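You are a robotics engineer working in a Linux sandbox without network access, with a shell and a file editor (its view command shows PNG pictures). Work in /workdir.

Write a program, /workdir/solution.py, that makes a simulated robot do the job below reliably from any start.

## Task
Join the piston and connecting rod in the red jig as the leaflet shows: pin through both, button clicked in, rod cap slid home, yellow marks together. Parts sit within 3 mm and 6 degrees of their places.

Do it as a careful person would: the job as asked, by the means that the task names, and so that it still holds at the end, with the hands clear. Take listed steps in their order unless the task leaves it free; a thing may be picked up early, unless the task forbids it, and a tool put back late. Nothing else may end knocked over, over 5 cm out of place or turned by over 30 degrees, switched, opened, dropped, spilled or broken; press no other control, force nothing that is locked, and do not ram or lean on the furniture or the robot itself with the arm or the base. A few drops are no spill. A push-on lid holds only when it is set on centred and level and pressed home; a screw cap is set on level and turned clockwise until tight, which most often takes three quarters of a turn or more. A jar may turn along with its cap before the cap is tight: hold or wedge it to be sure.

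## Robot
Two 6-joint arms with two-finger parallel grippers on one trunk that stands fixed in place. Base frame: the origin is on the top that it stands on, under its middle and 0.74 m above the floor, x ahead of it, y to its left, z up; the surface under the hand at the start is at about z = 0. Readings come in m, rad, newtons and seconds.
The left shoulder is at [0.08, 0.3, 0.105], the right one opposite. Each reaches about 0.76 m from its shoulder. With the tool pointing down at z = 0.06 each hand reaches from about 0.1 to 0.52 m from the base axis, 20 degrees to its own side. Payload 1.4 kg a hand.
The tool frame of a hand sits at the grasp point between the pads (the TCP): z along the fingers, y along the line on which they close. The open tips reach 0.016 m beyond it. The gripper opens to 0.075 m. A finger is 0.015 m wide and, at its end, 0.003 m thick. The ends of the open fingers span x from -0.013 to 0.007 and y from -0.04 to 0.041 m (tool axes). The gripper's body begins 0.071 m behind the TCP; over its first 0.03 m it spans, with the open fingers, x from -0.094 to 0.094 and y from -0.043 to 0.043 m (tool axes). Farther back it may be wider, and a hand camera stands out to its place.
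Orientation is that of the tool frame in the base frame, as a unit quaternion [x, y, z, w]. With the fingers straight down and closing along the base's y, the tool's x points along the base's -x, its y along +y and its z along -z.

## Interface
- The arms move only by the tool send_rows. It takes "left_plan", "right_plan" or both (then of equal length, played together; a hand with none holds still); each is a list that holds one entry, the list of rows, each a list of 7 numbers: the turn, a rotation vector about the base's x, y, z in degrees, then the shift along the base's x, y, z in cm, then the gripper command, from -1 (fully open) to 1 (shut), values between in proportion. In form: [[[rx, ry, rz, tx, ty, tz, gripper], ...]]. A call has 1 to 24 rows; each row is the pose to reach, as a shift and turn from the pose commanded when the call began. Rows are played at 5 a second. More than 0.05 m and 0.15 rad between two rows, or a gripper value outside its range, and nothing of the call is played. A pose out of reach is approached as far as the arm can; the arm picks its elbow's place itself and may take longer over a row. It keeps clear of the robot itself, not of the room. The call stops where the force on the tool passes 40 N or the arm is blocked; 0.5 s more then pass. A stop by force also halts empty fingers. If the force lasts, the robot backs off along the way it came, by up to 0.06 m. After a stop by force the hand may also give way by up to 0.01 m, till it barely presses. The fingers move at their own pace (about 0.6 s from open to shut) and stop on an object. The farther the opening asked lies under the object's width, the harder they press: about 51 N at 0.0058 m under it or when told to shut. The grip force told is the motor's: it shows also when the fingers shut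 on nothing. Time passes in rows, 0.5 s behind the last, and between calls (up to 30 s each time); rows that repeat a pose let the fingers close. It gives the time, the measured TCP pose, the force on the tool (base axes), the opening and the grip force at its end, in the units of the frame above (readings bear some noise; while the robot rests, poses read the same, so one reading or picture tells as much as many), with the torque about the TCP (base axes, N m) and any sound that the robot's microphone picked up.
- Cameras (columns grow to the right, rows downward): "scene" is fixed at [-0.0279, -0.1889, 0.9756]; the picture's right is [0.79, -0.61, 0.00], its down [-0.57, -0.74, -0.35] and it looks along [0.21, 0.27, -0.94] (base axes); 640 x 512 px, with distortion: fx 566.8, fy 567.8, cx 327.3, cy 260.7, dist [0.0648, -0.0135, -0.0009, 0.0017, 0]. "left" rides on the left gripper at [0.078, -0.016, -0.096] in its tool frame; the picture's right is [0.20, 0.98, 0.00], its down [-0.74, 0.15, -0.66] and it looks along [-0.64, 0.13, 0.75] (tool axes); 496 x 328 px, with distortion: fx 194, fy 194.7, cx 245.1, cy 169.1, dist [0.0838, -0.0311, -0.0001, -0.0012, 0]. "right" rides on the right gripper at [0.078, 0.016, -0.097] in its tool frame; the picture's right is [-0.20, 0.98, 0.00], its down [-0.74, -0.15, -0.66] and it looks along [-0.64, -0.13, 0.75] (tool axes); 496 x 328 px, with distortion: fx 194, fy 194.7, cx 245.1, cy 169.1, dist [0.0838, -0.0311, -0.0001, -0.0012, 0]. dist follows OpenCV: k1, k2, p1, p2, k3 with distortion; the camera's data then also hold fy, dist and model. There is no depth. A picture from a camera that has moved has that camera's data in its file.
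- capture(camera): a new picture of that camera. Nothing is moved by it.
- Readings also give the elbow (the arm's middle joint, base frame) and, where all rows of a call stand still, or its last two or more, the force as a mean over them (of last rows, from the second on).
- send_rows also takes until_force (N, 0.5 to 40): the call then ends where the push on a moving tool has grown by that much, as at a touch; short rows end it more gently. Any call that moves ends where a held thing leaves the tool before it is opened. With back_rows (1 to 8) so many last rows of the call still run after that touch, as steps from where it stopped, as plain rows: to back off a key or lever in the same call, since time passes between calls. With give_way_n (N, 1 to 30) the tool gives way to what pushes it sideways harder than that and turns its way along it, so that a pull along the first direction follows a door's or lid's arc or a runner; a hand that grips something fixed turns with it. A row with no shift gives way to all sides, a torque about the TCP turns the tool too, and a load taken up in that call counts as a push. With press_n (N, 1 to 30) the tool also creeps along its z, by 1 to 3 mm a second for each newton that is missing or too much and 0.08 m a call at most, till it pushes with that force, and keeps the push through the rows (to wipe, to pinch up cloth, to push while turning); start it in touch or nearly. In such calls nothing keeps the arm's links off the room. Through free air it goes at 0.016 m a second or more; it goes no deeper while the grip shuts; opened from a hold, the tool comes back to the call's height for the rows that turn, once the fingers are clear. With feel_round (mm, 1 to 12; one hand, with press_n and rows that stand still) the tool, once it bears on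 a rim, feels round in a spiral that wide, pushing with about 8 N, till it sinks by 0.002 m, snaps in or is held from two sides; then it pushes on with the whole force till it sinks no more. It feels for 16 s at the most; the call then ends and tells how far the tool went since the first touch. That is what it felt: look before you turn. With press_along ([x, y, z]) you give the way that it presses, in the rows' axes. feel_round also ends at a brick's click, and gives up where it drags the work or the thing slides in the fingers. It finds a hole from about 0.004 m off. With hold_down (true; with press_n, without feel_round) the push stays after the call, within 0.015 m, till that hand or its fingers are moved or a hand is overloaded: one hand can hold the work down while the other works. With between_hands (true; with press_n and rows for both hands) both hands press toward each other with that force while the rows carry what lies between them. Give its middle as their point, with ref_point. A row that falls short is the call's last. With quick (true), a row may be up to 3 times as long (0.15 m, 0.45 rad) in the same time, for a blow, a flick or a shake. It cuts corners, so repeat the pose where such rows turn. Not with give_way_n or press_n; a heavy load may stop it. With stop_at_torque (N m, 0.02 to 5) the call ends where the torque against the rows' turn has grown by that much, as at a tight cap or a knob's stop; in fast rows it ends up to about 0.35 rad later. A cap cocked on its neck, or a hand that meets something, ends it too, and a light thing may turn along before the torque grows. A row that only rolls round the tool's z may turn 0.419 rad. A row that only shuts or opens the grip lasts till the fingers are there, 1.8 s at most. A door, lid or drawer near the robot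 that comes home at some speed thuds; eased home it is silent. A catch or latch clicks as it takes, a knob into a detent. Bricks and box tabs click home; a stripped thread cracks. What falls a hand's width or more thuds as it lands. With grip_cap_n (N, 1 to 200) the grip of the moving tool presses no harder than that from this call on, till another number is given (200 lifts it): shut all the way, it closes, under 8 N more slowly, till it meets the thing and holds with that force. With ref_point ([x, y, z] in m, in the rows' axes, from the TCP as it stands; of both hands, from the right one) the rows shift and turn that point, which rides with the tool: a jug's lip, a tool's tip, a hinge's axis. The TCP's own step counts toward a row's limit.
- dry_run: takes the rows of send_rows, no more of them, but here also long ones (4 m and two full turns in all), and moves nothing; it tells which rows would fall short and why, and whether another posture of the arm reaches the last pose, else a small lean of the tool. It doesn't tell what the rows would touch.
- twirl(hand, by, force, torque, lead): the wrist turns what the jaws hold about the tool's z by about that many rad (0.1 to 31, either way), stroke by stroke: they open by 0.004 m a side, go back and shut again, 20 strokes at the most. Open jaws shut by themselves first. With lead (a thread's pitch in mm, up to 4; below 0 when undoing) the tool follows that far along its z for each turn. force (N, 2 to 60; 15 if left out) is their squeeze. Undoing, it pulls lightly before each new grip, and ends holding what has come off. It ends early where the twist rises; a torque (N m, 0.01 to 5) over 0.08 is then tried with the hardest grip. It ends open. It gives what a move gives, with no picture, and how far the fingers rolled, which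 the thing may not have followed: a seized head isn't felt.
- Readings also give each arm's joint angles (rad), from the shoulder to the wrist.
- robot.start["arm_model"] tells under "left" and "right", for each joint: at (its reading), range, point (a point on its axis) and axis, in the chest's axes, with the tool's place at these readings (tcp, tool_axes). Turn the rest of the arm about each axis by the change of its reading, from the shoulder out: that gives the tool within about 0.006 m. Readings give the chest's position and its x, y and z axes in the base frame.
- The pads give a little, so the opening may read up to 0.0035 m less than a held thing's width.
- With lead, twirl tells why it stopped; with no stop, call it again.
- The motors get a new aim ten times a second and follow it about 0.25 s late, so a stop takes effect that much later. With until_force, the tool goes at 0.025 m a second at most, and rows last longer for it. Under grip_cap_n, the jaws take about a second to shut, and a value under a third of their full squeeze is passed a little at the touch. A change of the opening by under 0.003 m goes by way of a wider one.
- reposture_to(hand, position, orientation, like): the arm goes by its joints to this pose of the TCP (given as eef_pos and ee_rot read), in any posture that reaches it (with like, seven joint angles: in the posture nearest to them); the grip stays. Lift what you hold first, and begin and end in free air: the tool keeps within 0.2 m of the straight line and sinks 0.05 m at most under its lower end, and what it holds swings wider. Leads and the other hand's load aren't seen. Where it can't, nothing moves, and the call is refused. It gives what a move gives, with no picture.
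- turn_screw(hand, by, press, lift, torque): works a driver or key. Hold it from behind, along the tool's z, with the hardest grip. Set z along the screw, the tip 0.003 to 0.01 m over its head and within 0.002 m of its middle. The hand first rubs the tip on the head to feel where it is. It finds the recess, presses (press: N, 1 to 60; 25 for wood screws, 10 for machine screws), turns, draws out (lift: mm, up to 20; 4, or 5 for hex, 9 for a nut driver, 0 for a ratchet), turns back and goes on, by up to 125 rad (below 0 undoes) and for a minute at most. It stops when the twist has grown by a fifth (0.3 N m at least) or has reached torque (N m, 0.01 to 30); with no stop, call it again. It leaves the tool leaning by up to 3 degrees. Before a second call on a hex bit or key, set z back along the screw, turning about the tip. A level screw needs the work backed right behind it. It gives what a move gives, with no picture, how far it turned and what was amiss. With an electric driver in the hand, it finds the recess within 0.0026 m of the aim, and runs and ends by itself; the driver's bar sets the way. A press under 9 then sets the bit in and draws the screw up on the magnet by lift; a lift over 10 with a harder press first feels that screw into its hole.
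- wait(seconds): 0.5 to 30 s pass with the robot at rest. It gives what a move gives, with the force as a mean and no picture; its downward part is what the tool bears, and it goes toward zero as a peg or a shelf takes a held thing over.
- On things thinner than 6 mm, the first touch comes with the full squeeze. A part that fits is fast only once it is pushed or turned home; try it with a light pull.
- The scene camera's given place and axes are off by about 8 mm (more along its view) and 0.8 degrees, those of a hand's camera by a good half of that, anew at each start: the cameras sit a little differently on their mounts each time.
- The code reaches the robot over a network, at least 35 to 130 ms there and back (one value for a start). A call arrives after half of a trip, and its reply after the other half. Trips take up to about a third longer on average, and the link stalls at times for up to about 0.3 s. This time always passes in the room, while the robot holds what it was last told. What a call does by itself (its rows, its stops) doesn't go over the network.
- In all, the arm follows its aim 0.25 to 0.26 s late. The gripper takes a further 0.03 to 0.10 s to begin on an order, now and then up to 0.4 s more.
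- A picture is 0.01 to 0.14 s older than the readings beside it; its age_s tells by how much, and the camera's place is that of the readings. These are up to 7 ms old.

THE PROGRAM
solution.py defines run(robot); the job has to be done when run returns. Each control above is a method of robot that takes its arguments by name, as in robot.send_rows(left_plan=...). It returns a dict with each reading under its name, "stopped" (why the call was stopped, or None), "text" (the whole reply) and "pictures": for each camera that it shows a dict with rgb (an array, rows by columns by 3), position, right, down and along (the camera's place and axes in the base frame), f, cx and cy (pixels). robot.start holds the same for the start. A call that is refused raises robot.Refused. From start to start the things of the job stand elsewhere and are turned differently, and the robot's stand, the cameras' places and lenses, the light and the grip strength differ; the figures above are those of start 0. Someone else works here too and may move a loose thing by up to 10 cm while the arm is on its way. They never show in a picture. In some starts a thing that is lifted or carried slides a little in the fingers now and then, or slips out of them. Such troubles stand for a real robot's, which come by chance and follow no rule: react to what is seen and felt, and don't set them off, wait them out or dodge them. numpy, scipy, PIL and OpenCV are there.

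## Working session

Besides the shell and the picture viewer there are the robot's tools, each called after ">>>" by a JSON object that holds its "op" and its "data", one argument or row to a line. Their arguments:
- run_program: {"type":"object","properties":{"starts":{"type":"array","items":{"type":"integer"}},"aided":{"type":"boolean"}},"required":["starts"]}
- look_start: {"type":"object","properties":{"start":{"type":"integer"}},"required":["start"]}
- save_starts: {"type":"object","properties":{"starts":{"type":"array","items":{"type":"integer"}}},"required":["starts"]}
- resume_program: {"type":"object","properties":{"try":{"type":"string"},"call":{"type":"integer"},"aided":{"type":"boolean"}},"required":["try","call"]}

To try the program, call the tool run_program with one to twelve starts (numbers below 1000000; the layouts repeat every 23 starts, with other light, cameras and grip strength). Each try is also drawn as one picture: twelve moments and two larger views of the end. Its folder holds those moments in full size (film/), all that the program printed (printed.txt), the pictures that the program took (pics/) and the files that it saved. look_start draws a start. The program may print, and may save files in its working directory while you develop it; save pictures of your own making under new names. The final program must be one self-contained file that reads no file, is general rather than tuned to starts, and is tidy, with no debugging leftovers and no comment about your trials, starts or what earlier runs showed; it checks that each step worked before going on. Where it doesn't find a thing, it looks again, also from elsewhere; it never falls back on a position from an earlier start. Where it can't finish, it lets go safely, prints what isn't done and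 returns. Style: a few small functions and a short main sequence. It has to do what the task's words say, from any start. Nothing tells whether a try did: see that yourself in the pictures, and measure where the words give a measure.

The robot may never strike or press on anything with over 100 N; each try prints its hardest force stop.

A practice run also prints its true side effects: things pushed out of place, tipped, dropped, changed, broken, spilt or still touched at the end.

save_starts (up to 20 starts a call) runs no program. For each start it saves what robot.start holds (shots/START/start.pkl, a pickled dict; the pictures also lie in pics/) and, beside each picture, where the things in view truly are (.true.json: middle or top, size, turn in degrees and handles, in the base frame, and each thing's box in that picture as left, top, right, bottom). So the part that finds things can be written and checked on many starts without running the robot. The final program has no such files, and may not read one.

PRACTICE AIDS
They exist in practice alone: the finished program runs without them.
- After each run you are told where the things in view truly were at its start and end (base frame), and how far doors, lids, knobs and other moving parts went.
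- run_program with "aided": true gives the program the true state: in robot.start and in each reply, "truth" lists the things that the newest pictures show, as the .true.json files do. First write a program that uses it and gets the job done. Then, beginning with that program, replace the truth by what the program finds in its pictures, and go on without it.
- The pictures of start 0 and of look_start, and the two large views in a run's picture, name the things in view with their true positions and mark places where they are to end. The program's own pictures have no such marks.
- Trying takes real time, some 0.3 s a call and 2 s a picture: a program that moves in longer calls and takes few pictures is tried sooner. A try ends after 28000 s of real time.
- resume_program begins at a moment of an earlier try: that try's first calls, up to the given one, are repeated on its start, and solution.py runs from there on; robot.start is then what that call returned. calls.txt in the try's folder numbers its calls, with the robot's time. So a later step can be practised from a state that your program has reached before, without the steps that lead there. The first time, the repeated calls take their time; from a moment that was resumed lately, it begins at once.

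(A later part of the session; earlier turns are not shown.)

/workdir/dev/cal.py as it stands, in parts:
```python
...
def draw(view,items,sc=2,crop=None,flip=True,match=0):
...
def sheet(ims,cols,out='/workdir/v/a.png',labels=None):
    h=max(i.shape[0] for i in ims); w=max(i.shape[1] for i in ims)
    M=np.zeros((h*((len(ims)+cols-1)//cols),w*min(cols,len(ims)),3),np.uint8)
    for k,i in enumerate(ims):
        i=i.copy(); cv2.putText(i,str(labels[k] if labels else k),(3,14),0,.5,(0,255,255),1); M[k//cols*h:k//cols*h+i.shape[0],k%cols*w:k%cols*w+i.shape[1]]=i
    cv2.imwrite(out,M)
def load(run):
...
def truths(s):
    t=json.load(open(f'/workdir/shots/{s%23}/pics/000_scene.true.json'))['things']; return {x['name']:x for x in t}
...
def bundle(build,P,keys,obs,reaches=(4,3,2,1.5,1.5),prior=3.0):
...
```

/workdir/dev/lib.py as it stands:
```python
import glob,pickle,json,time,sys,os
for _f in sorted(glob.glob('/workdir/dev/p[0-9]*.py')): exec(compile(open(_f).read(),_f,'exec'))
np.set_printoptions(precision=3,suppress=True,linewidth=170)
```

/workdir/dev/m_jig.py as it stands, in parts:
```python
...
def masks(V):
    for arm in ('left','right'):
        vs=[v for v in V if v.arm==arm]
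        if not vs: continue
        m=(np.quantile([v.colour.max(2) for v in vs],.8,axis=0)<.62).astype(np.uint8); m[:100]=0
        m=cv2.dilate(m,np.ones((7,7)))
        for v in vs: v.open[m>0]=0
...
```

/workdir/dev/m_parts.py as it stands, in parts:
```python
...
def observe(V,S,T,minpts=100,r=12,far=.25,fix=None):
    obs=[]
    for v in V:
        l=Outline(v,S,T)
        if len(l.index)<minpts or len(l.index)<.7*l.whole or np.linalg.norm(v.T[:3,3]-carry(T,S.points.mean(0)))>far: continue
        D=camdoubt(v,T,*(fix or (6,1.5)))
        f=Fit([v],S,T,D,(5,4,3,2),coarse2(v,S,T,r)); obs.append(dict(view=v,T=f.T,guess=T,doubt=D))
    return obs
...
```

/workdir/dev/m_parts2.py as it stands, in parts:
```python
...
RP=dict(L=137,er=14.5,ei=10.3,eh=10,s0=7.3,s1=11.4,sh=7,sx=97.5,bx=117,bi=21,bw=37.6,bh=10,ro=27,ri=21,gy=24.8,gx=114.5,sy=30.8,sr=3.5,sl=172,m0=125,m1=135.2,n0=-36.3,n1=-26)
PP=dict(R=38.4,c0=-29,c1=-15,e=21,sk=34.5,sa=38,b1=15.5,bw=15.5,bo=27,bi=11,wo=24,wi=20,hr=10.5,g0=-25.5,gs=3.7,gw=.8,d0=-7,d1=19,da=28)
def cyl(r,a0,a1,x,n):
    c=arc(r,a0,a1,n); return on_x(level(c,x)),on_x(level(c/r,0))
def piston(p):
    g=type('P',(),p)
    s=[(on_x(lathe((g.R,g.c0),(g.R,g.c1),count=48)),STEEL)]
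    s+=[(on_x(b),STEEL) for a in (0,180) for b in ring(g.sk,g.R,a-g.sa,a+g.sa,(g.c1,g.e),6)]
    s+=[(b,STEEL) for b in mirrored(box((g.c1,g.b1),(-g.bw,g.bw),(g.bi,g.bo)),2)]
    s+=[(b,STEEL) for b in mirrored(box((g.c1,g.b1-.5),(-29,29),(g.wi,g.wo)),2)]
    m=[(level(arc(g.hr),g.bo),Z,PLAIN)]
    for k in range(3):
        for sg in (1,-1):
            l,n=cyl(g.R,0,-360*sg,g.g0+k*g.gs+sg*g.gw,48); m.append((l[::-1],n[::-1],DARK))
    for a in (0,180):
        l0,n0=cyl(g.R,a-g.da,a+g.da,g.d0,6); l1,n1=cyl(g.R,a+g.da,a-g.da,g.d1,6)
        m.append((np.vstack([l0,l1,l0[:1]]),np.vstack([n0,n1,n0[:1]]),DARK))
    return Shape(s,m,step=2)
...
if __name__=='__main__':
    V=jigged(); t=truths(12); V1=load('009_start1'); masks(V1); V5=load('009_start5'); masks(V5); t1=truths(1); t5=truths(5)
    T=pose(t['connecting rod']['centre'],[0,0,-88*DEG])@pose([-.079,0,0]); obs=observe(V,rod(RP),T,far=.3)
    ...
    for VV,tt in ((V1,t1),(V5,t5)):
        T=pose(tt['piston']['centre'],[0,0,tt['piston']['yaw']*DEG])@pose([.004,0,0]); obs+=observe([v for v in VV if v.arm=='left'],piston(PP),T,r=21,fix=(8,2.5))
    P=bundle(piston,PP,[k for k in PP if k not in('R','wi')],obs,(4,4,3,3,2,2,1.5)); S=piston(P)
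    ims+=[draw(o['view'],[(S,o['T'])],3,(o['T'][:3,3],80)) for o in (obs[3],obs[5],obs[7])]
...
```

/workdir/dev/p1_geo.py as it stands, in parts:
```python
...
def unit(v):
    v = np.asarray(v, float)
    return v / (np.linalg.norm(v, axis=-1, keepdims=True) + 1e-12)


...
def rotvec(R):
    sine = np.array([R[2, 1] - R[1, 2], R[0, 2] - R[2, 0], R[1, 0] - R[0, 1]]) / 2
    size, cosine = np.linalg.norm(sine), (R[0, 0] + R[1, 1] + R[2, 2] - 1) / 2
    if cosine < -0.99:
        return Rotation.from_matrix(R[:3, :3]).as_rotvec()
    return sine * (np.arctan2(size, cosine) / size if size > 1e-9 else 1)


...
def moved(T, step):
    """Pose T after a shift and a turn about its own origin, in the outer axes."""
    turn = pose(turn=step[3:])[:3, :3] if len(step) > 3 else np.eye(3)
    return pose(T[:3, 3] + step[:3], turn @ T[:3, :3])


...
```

View /workdir/v/a.png

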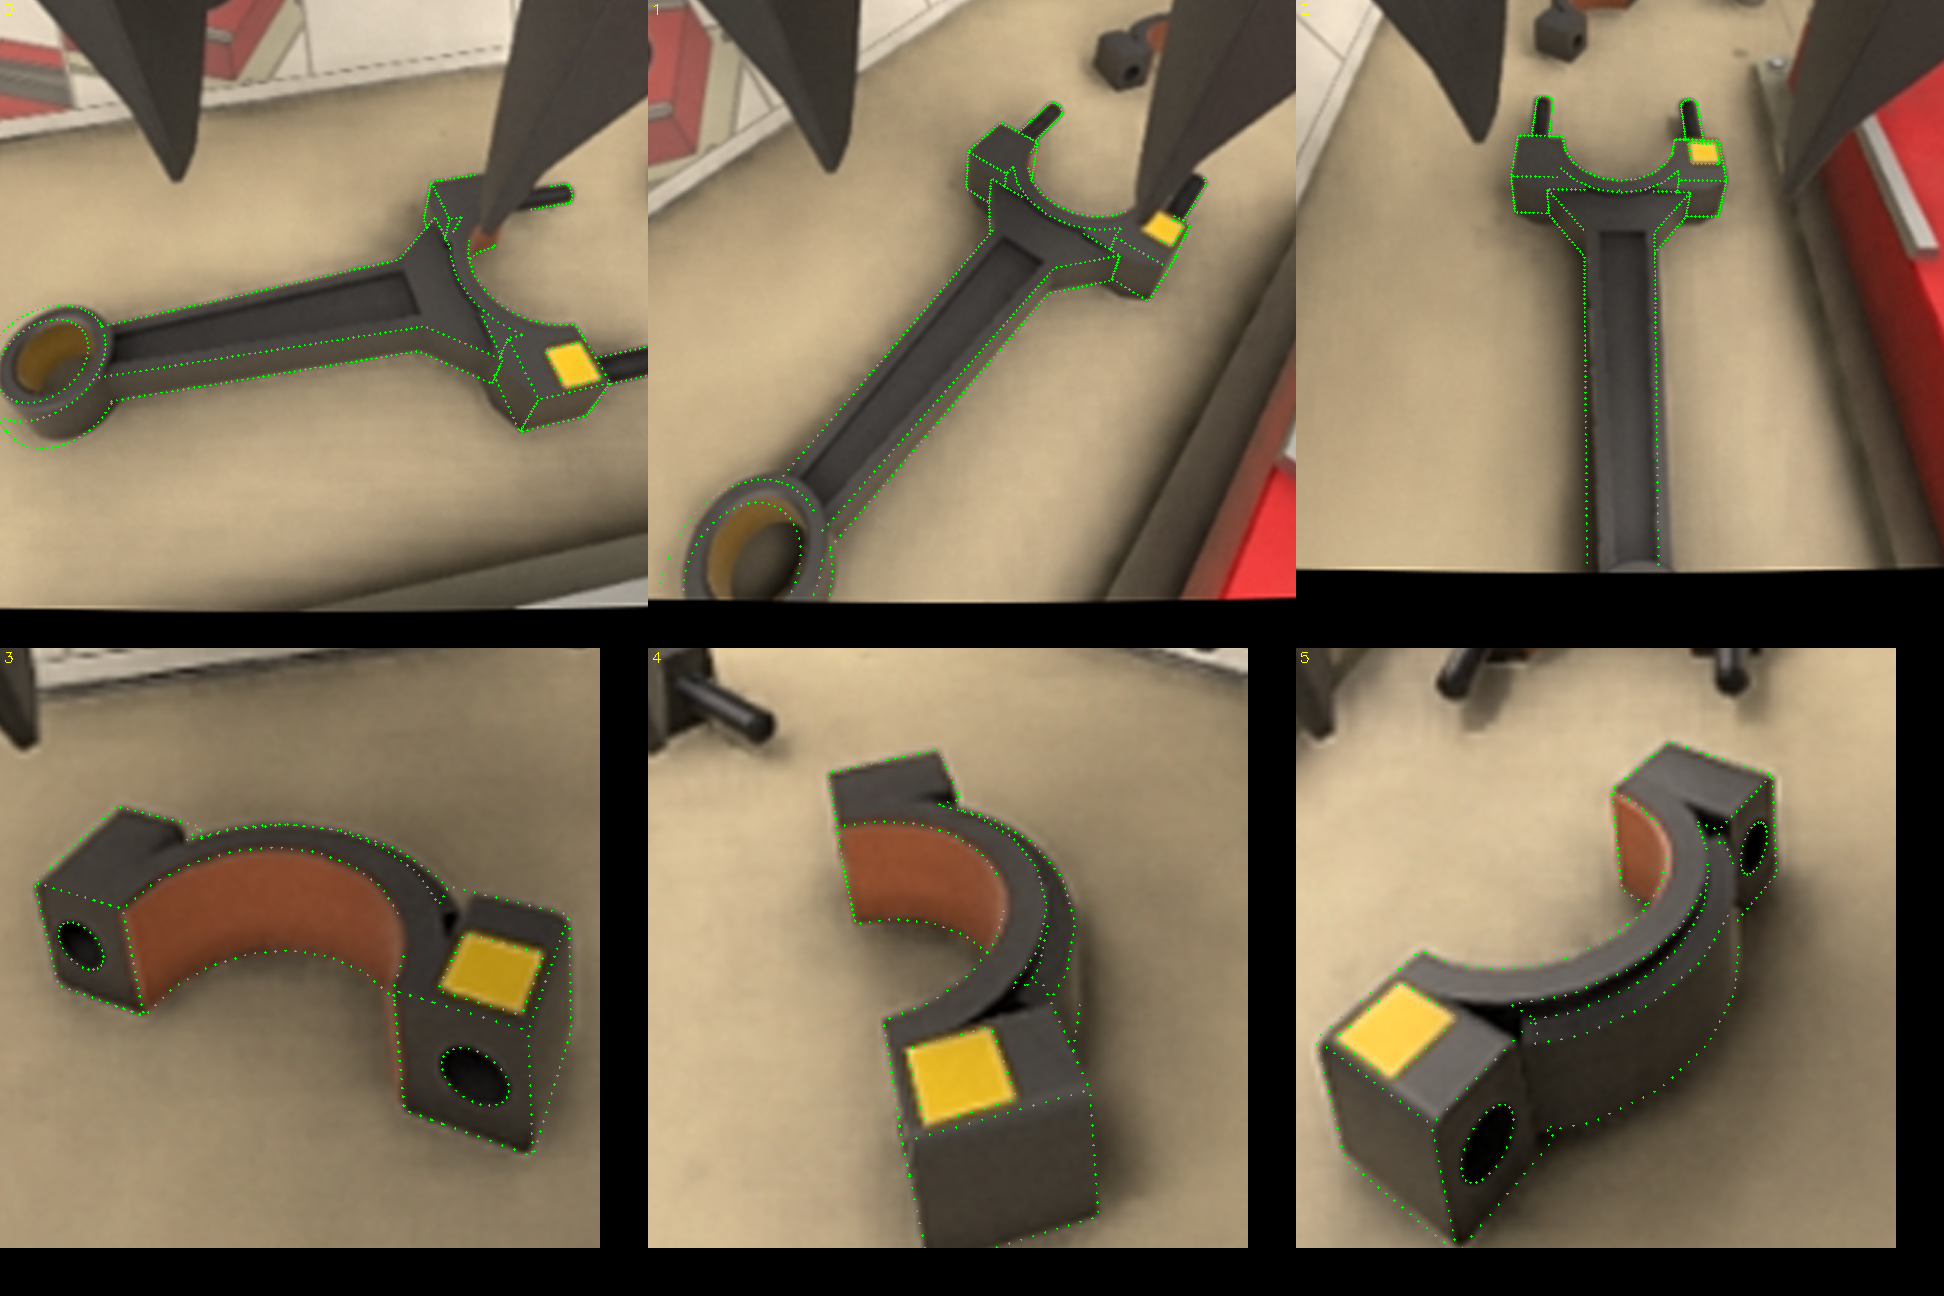

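```bash
cd /workdir/dev
python3 - <<'E'
s=open('m_parts2.py').read()
s=s.replace("masks(V1); ","").replace("masks(V5); ","")
s=s.replace("PP=dict(R=38.4,c0=-29,c1=-15,e=21,sk=34.5,sa=38,b1=15.5,bw=15.5,bo=27,bi=11,wo=24,wi=20,hr=10.5,g0=-25.5,gs=3.7,gw=.8,d0=-7,d1=19,da=28)","PP=dict(R=38.4,c0=-28.5,c1=-15,e=22,sk=34.8,sa=41,b1=16,bw=15.8,bo=28,bi=10.5,wo=25.4,wi=21.5,hr=10.3,g0=-24.5,gs=3.56,gw=.9,d0=-8.2,d1=18,da=30.4)")
s=s.replace("obs+=observe([v for v in VV if v.arm=='left'],piston(PP),T,r=21,fix=(8,2.5))","""oo=observe([v for v in VV if v.arm=='left'],piston(PP),T,r=21,fix=(8,2.5))
        for o in oo:
            v=o['view']; ray=unit(T[:3,3]-v.T[:3,3])
            o['T']=max((Fit([v],piston(PP),T,o['doubt'],(4,3,2,2),moved(o['T'],ray*d*MM+o['T'][:3,0]*a*MM)) for d in (-6,0,6) for a in (-3.5,0,3.5)),key=lambda f:f.score).T
        obs+=oo""")
s=s.replace("def piston(p):","import functools\ndef piston(p): return piston_(tuple(p.items()))\n@functools.lru_cache(2)\ndef piston_(p):\n    p=dict(p)")
s=s.replace("obs,(4,4,3,3,2,2,1.5)); S=piston(P)","obs,(2,2,2,2,2,1.5,1.5)); S=piston(P)")
open('m_parts2.py','w').write(s)
E
python3 m_parts2.py | tail -9 && echo ok
```

```text
L=139.10(0.30) er=14.15(0.09) ei=9.41(0.12) s0=7.45(0.09) s1=11.40(0.09) sh=6.97(0.07) sx=99.15(0.38) bx=117.94(0.29) bi=20.82(0.15) ro=26.19(0.15) ri=20.95(0.09) gy=25.07(0.30) gx=116.12(0.29) sy=30.79(0.08) sr=3.52(0.05) sl=169.55(0.38) m0=127.09(0.31) m1=137.36(0.33) n0=-36.43(0.15) n1=-26.00(0.16)
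scores [0.64 0.6  0.63 0.55 0.6  0.43 0.61 0.62 0.54 0.61 0.49 0.64 0.61 0.58]
c0=-27.07(0.13) c1=-15.61(0.12) e=22.19(0.13) sk=34.89(0.09) sa=41.21(0.18) b1=16.22(0.13) bw=15.81(0.07) bo=27.98(0.10) bi=10.45(0.14) wo=25.42(0.10) hr=10.23(0.08) g0=-25.27(0.12) gs=3.55(0.02) gw=0.97(0.01) d0=-8.53(0.15) d1=18.17(0.15) da=30.39(0.14)
scores [0.52 0.55 0.53 0.37 0.49 0.37 0.54 0.43 0.62 0.55 0.48 0.55 0.55 0.53 0.64 0.65 0.46 0.39 0.47 0.35 0.59 0.48 0.51 0.6  0.61]
r=9.37(0.10) c=1.24(0.07) ri=5.25(0.08)
scores [0.63 0.58 0.53 0.54 0.46 0.64 0.53]
top=6.92(0.37) sh=-2.53(0.16) r=9.50(0.11) c=1.25(0.12) dome=0.66(0.35)
scores [0.66 0.53 0.61 0.6  0.67]
okTraceback (most recent call last):
  File "/workdir/dev/m_parts2.py", line 54, in <module>
    ims+=[draw(o['view'],[(S,o['T'])],8,(o['T'][:3,3],30)) for o in (obs[1],obs[n+3],obs[n1+1])]
                                                                                     ~~~^^^^^^
IndexError: list index out of range
```

```bash
cd /workdir; ls; ls dev runs
```

```text
dev
pics
runs
shots
solution.py
start0
v
dev:
__pycache__
arm0.py
cal.py
crop.py
jig.pkl
kin.py
lib.py
m_fin.py
m_jig.py
m_parts.py
m_parts2.py
mont.py
p1_geo.py
p3_vision.py
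plot.py
sheet.py
t1.py
t2.py
t3.py
t4.py
t5.py

runs:
002_start1
004_start12
005_start12
006_start12
007_start12
008_start12
009_start1
009_start5
010_start12
```

```bash
cd /workdir/dev; cat p1_geo.py; cat p3_vision.py; cat lib.py
```

```text
import itertools

import cv2
import numpy as np
from scipy.optimize import least_squares
from scipy.spatial import ConvexHull, cKDTree
from scipy.spatial.transform import Rotation

MM = 0.001
DEG = np.pi / 180
X, Y, Z = np.eye(3)


# ---------------------------------------------------------------- poses

def unit(v):
    v = np.asarray(v, float)
    return v / (np.linalg.norm(v, axis=-1, keepdims=True) + 1e-12)


def pose(place=(0, 0, 0), turn=(0, 0, 0)):
    """4x4 pose from a place and a rotation vector or matrix."""
    T = np.eye(4)
    turn = np.asarray(turn, float)
    T[:3, :3] = turn if turn.ndim == 2 else cv2.Rodrigues(turn)[0]
    T[:3, 3] = place
    return T


def spin(axis, degrees):
    return pose(turn=unit(axis) * degrees * DEG)


def inv(T):
    return pose(-T[:3, :3].T @ T[:3, 3], T[:3, :3].T)


def carry(T, points):
    return np.asarray(points) @ T[:3, :3].T + T[:3, 3]


def rotvec(R):
    sine = np.array([R[2, 1] - R[1, 2], R[0, 2] - R[2, 0], R[1, 0] - R[0, 1]]) / 2
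    size, cosine = np.linalg.norm(sine), (R[0, 0] + R[1, 1] + R[2, 2] - 1) / 2
    if cosine < -0.99:
        return Rotation.from_matrix(R[:3, :3]).as_rotvec()
    return sine * (np.arctan2(size, cosine) / size if size > 1e-9 else 1)


def gap(A, B):
    """Shift and turn, in the outer axes, that lead from pose A to pose B."""
    return np.r_[B[:3, 3] - A[:3, 3], rotvec(B[:3, :3] @ A[:3, :3].T)]


def moved(T, step):
    """Pose T after a shift and a turn about its own origin, in the outer axes."""
    turn = pose(turn=step[3:])[:3, :3] if len(step) > 3 else np.eye(3)
    return pose(T[:3, 3] + step[:3], turn @ T[:3, :3])


def angle(a, b):
    return np.arccos(np.clip(unit(a) @ unit(b), -1, 1)) / DEG


# ---------------------------------------------------------------- shapes

RED, BLUE, BRASS, DARK, STEEL, PALE, PLAIN = range(7)


class Shape:
    """Union of convex solids (corners, paint) and painted marks (outline, normals, paint), given in mm."""

    def __init__(self, solids, marks=(), step=2.0):
        self.corners = [np.asarray(points, float) * MM for points, _ in solids]
        hulls = [ConvexHull(points) for points in self.corners]
        planes = [np.unique(hull.equations.round(6), axis=0) for hull in hulls]
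        self.planes = np.vstack(planes)
        self.first = np.cumsum([0] + [len(p) for p in planes[:-1]])
        self.points = np.vstack(self.corners)
        self.radius = np.linalg.norm(self.points, axis=1).max()
        rows = [self.solid_edges(hull, paint, step * MM) for hull, (_, paint) in zip(hulls, solids)]
        rows += [self.mark_edges(line, normal, paint, step * MM) for line, normal, paint in marks]
        rows = np.vstack(rows)
        self.at, self.along, self.out, self.face_a, self.face_b = np.split(rows[:, :15], 5, axis=1)
        self.sharp, self.painted, self.paint = rows[:, 15] > 0, rows[:, 15] > 1, rows[:, 16].astype(int)

    def distance(self, points):
        """Signed distance from the shape; beside its edges, a little less."""
        heights = points @ self.planes[:, :3].T + self.planes[:, 3]
        return np.maximum.reduceat(heights, self.first, axis=1).min(axis=1)

    def solid_edges(self, hull, paint, step):
        rows = []
        for i, j in np.ndindex(hull.neighbors.shape):
            k = hull.neighbors[i, j]
            a, b = hull.equations[[i, k], :3]
            if k > i and a @ b < 0.9999:
                p, q = hull.points[np.delete(hull.simplices[i], j)]
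                count = max(1, round(np.linalg.norm(q - p) / step))
                rest = [*unit(q - p), *unit(a + b), *a, *b, a @ b < 0.85, paint]
                rows += [[*(p + (q - p) * (n + 0.5) / count), *rest] for n in range(count)]
        rows = np.array(rows)
        at, a, b = rows[:, :3], rows[:, 9:12], rows[:, 12:15]
        solid = [self.distance(at + 0.2 * MM * way) < 0 for way in (a + b, a - b, b - a)]
        crease = solid[0] & (solid[1] != solid[2])
        return rows[crease | ~(solid[0] | solid[1] | solid[2])]

    @staticmethod
    def mark_edges(line, normal, paint, step):
        """The paint lies to the left of the line, seen from outside."""
        line = np.asarray(line, float) * MM
        normal = np.broadcast_to(normal, line.shape)
        rows = []
        for p, q, a, b in zip(line, line[1:], normal, normal[1:]):
            count = max(1, round(np.linalg.norm(q - p) / step))
            face = unit(a + b)
            rest = [*unit(q - p), *unit(np.cross(q - p, face)), *face, *face, 2, paint]
            rows += [[*(p + (q - p) * (n + 0.5) / count), *rest] for n in range(count)]
        return np.array(rows)

    def hides(self, eye, points):
        """Which of the points lie behind the shape, seen from the eye."""
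        normals = self.planes[:, :3].astype(np.float32)
        height = (normals @ eye + self.planes[:, 3] + 0.25 * MM).astype(np.float32)
        slope = (points - eye).astype(np.float32) @ normals.T
        slope[slope == 0] = 1e-12
        reach = -height / slope
        enter = np.maximum.reduceat(np.where(slope < 0, reach, 0), self.first, axis=1)
        leave = np.minimum.reduceat(np.where(slope > 0, reach, 1), self.first, axis=1)
        return (enter < np.minimum(leave, 1)).any(axis=1)


def box(xs, ys, zs):
    return np.array(list(itertools.product(xs, ys, zs)), float)


def arc(radius, start=0, end=360, count=24, middle=(0, 0)):
    turn = np.linspace(start, end, count + 1) * DEG
    return np.c_[np.cos(turn), np.sin(turn)] * radius + middle


def level(outline, z):
    return np.c_[outline, np.full(len(outline), z)]


def prism(outline, *heights):
    return np.vstack([level(outline, z) for z in heights])


def lathe(*profile, count=24, middle=(0, 0)):
    return np.vstack([level(arc(radius, count=count, middle=middle)[1:], z) for radius, z in profile])


def ring(inner, outer, start, end, heights, count, middle=(0, 0)):
    a, b = arc(inner, start, end, count, middle), arc(outer, start, end, count, middle)
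    return [prism(np.vstack([a[i:i + 2], b[i:i + 2]]), *heights) for i in range(count)]


def rectangle(xs, ys):
    return np.array([(xs[i], ys[j]) for i, j in ((0, 0), (1, 0), (1, 1), (0, 1), (0, 0))], float)


def mirrored(points, axis=1):
    return [points, points * np.where(np.arange(3) == axis, -1, 1)]


def on_x(points):
    """Lays a body that was built along z along x."""
    return np.asarray(points)[..., [2, 0, 1]]


# ---------------------------------------------------------------- pictures

def ramp(value, low, high):
    return np.clip((value - low) / (high - low), 0, 1)


def sample(image, pixels):
    """Bilinear reading of an image at an (n, m, 2) array of pixels."""
    return cv2.remap(image, pixels.astype(np.float32), None, cv2.INTER_LINEAR, borderMode=cv2.BORDER_REPLICATE)


class View:
    """An undistorted picture, the pose of its camera and what is known to stand in its way."""

    def __init__(self, picture):
        self.focal = np.array([picture["f"], picture.get("fy", picture["f"])])
        self.centre = np.array([picture["cx"], picture["cy"]])
        self.size = np.array(picture["rgb"].shape[1::-1])
        K = np.array([[self.focal[0], 0, self.centre[0]], [0, self.focal[1], self.centre[1]], [0, 0, 1]])
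        dist = np.asarray(picture.get("dist", np.zeros(5)), float)
        source = cv2.initUndistortRectifyMap(K, dist, None, K, tuple(self.size), cv2.CV_32FC2)[0]
        self.rgb = cv2.remap(picture["rgb"].astype(np.float32), source, None, cv2.INTER_CUBIC).clip(0, 255)
        self.open = ((source > 1) & (source < self.size - 2)).all(axis=2).astype(np.uint8)
        axes = np.array([picture["right"], picture["down"], picture["along"]]).T
        self.T = pose(picture["position"], Rotation.from_matrix(axes).as_matrix())
        self.screens = []

    def project(self, points):
        local = carry(inv(self.T), points)
        return local[..., :2] / np.maximum(local[..., 2:], 0.005) * self.focal + self.centre

    def rays(self, pixels):
        flat = (np.asarray(pixels) - self.centre) / self.focal
        return unit(np.concatenate([flat, np.ones_like(flat[..., :1])], axis=-1) @ self.T[:3, :3].T)

    def ground(self, pixels, height):
        rays = self.rays(pixels)
        return self.T[:3, 3] + rays * (height - self.T[2, 3]) / np.minimum(rays[..., 2:], -0.01)

    def shows(self, points):
        """Which points are in the picture and behind nothing that is known."""
        pixels = self.project(points).round()
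        seen = ((pixels >= 0) & (pixels < self.size)).all(axis=1)
        seen[seen] = self.open[pixels[seen, 1].astype(int), pixels[seen, 0].astype(int)] > 0
        for shape, T in self.screens:
            if seen.any():
                back = inv(T)
                seen[seen] = ~shape.hides(carry(back, self.T[:3, 3]), carry(back, points[seen]))
        return seen

    def bench_colour(self):
        """The commonest colour of the bench in front of the arms."""
        grid = box(np.linspace(0.05, 0.45, 40), np.linspace(-0.5, 0.5, 80), [0])
        colours = sample(self.rgb, self.project(grid[self.shows(grid)])[None])[0] + 1
        tint = np.log(colours[:, :2] / colours[:, 1:])
        keep = (np.abs(tint - (0.12, 0.25)) < 0.22).all(axis=1) & (colours[:, 1] > 0.6 * np.median(colours[:, 1]))
        return np.median(colours[keep], axis=0)

    def balance(self, bench):
        """Scales the colours by those of the bench and maps how much each pixel is like each paint."""
        self.colour = (self.rgb / bench).astype(np.float32)
        r, g, b = cv2.split(np.log(cv2.GaussianBlur(self.colour, (0, 0), 0.6) + 0.06))
        light, warm, yellow = (r + g + b) / 3, r - g, g - b
        red = ramp(warm, 0.3, 0.8) * ramp(yellow, 0.25, 0.05)
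        blue = ramp(yellow, -0.4, -0.65) * ramp(warm, -0.15, -0.35)
        brass = ramp(yellow, 0.15, 0.5) * ramp(warm, 0.45, 0.3)
        dark = ramp(light, -0.3, -0.8) * (1 - np.maximum(np.maximum(red, blue), brass))
        steel = ramp(yellow, -0.05, -0.2) * (1 - np.maximum(red, blue))
        pale = ramp(light, -0.15, 0.15) * ramp(yellow, -0.03, -0.13)
        self.paints = np.stack([red, blue, brass, dark, steel, pale, np.zeros_like(red)])
        return self


class Outline:
    """The edge points of a shape at pose T that a view shows."""

    def __init__(self, view, shape, T, most=400):
        eye = carry(inv(T), view.T[:3, 3])
        sight = unit(eye - shape.at)
        a, b = (np.einsum("ij,ij->i", sight, face) for face in (shape.face_a, shape.face_b))
        rim = (a > 0) != (b > 0)
        chosen = np.flatnonzero((rim | shape.sharp & (np.minimum(a, b) > 0.12))
                                & (np.abs(np.einsum("ij,ij->i", sight, shape.along)) < 0.93))
        chosen = chosen[np.linspace(0, len(chosen) - 1, min(len(chosen), int(1.5 * most))).astype(int)]
        chosen = chosen[~shape.hides(eye, shape.at[chosen])]
        self.whole = len(chosen)
        self.index = chosen = chosen[view.shows(carry(T, shape.at[chosen]))]
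        self.local, self.paint = shape.at[chosen], shape.paint[chosen]
        self.bounds = (rim | shape.painted)[chosen] & (self.paint != PLAIN)
        self.pixels = view.project(carry(T, self.local))
        along, out = (view.project(carry(T, self.local + 0.2 * MM * way[chosen])) - self.pixels
                      for way in (shape.along, shape.out))
        normal = unit(along) @ np.array([[0, 1], [-1, 0]])
        self.normal = normal * np.where(np.einsum("ij,ij->i", normal, out) < 0, -1, 1)[:, None]

    def match(self, view, reach):
        """Seeks the picture's edge along each normal; gives its offset in pixels and its strength."""
        offsets = np.arange(-reach - 2, reach + 2.1, 0.5)
        spots = self.pixels[:, None] + offsets[:, None] * self.normal[:, None]
        aside = 0.8 * (self.normal @ np.array([[0, 1], [-1, 0]]))[:, None]
        colours = sum(sample(view.colour, spots + k * aside) for k in (-1, 0, 1)) / 3
        slope = np.linalg.norm(colours[:, 4:-2] - colours[:, 2:-4], axis=2)
        before, here, after = slope[:, :-2], slope[:, 1:-1], slope[:, 2:]
        contrast = here / (colours[:, 4:-4].mean(axis=2) + 0.25)
        strength = contrast ** 2 / (contrast ** 2 + 0.07 ** 2) * ((here >= before) & (here > after))
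        for paint in np.unique(self.paint[self.bounds]):
            rows = self.bounds & (self.paint == paint)
            like = sample(view.paints[paint], spots[rows])
            strength[rows] *= 0.5 + 0.5 * np.clip(2 * (like[:, 1:-7] - like[:, 7:-1]), -0.7, 1)
        best = np.argmax(strength * np.exp(-(offsets[4:-4] / reach) ** 2), axis=1)
        before, here, after, strength = (v[np.arange(len(best)), best] for v in (before, here, after, strength))
        finer = 0.25 * (after - before) / np.maximum(2 * here - before - after, 1e-6)
        return offsets[4:-4][best] + finer.clip(-0.25, 0.25), strength

    def slopes(self, view, T):
        """How far each point moves along its normal for each of the six steps of moved(T, step)."""
        points = carry(T, self.local)
        local = carry(inv(view.T), points)
        pull = self.normal * view.focal / local[:, 2:]
        pull = np.c_[pull, -(pull * local[:, :2]).sum(axis=1) / local[:, 2]] @ view.T[:3, :3].T
        return np.c_[pull, np.cross(points - T[:3, 3], pull)]


class Fit:
    """Fits the pose of a shape to the edges in some views; doubt is the covariance of the guess."""

    def __init__(self, views, shape, guess, doubt, reaches=(5, 3, 2, 1.5), start=None):
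        self.T, firm = guess if start is None else start, np.linalg.inv(doubt)
        self.score, self.shown, self.weight = 0.0, 0.0, np.zeros((6, 6))
        for reach in reaches:
            lines = [Outline(view, shape, self.T) for view in views]
            seen = [(view, line) for view, line in zip(views, lines) if len(line.index) > 5]
            if not seen:
                return
            offset, strength = np.hstack([line.match(view, reach) for view, line in seen])
            slopes = np.vstack([line.slopes(view, self.T) for view, line in seen])
            step, miss = np.zeros(6), offset
            for scale in np.array([0.6, 0.4, 0.25, 0.25]) * reach:
                weights = strength / (1 + (miss / scale) ** 2) ** 2
                self.weight = slopes.T @ (slopes * weights[:, None])
                step = np.linalg.solve(self.weight + firm, slopes.T @ (weights * offset) + firm @ gap(self.T, guess))
                miss = offset - slopes @ step
            self.T = moved(self.T, step)
        self.score = np.mean(strength * np.exp(-(miss / 0.8) ** 2))
        self.shown = sum(len(line.index) for line in lines) / sum(line.whole for line in lines)
        self.count = len(miss)


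def spread(shift, turn, axes=np.eye(3)):
    """Covariance of a pose from its doubts along (mm) and about (degrees) some axes."""
    frame = np.kron(np.eye(2), axes[:3, :3])
    sigma = np.r_[np.ones(3) * shift * MM, np.ones(3) * turn * DEG]
    return frame @ np.diag(sigma ** 2) @ frame.T


def lever(origin, T):
    """Maps a small shift and turn about a point to the step of a pose that rides along."""
    M = np.eye(6)
    M[:3, 3:] = np.cross(np.eye(3), T[:3, 3] - origin).T
    return M
import glob,pickle,json,time,sys,os
for _f in sorted(glob.glob('/workdir/dev/p[0-9]*.py')): exec(compile(open(_f).read(),_f,'exec'))
np.set_printoptions(precision=3,suppress=True,linewidth=170)
```

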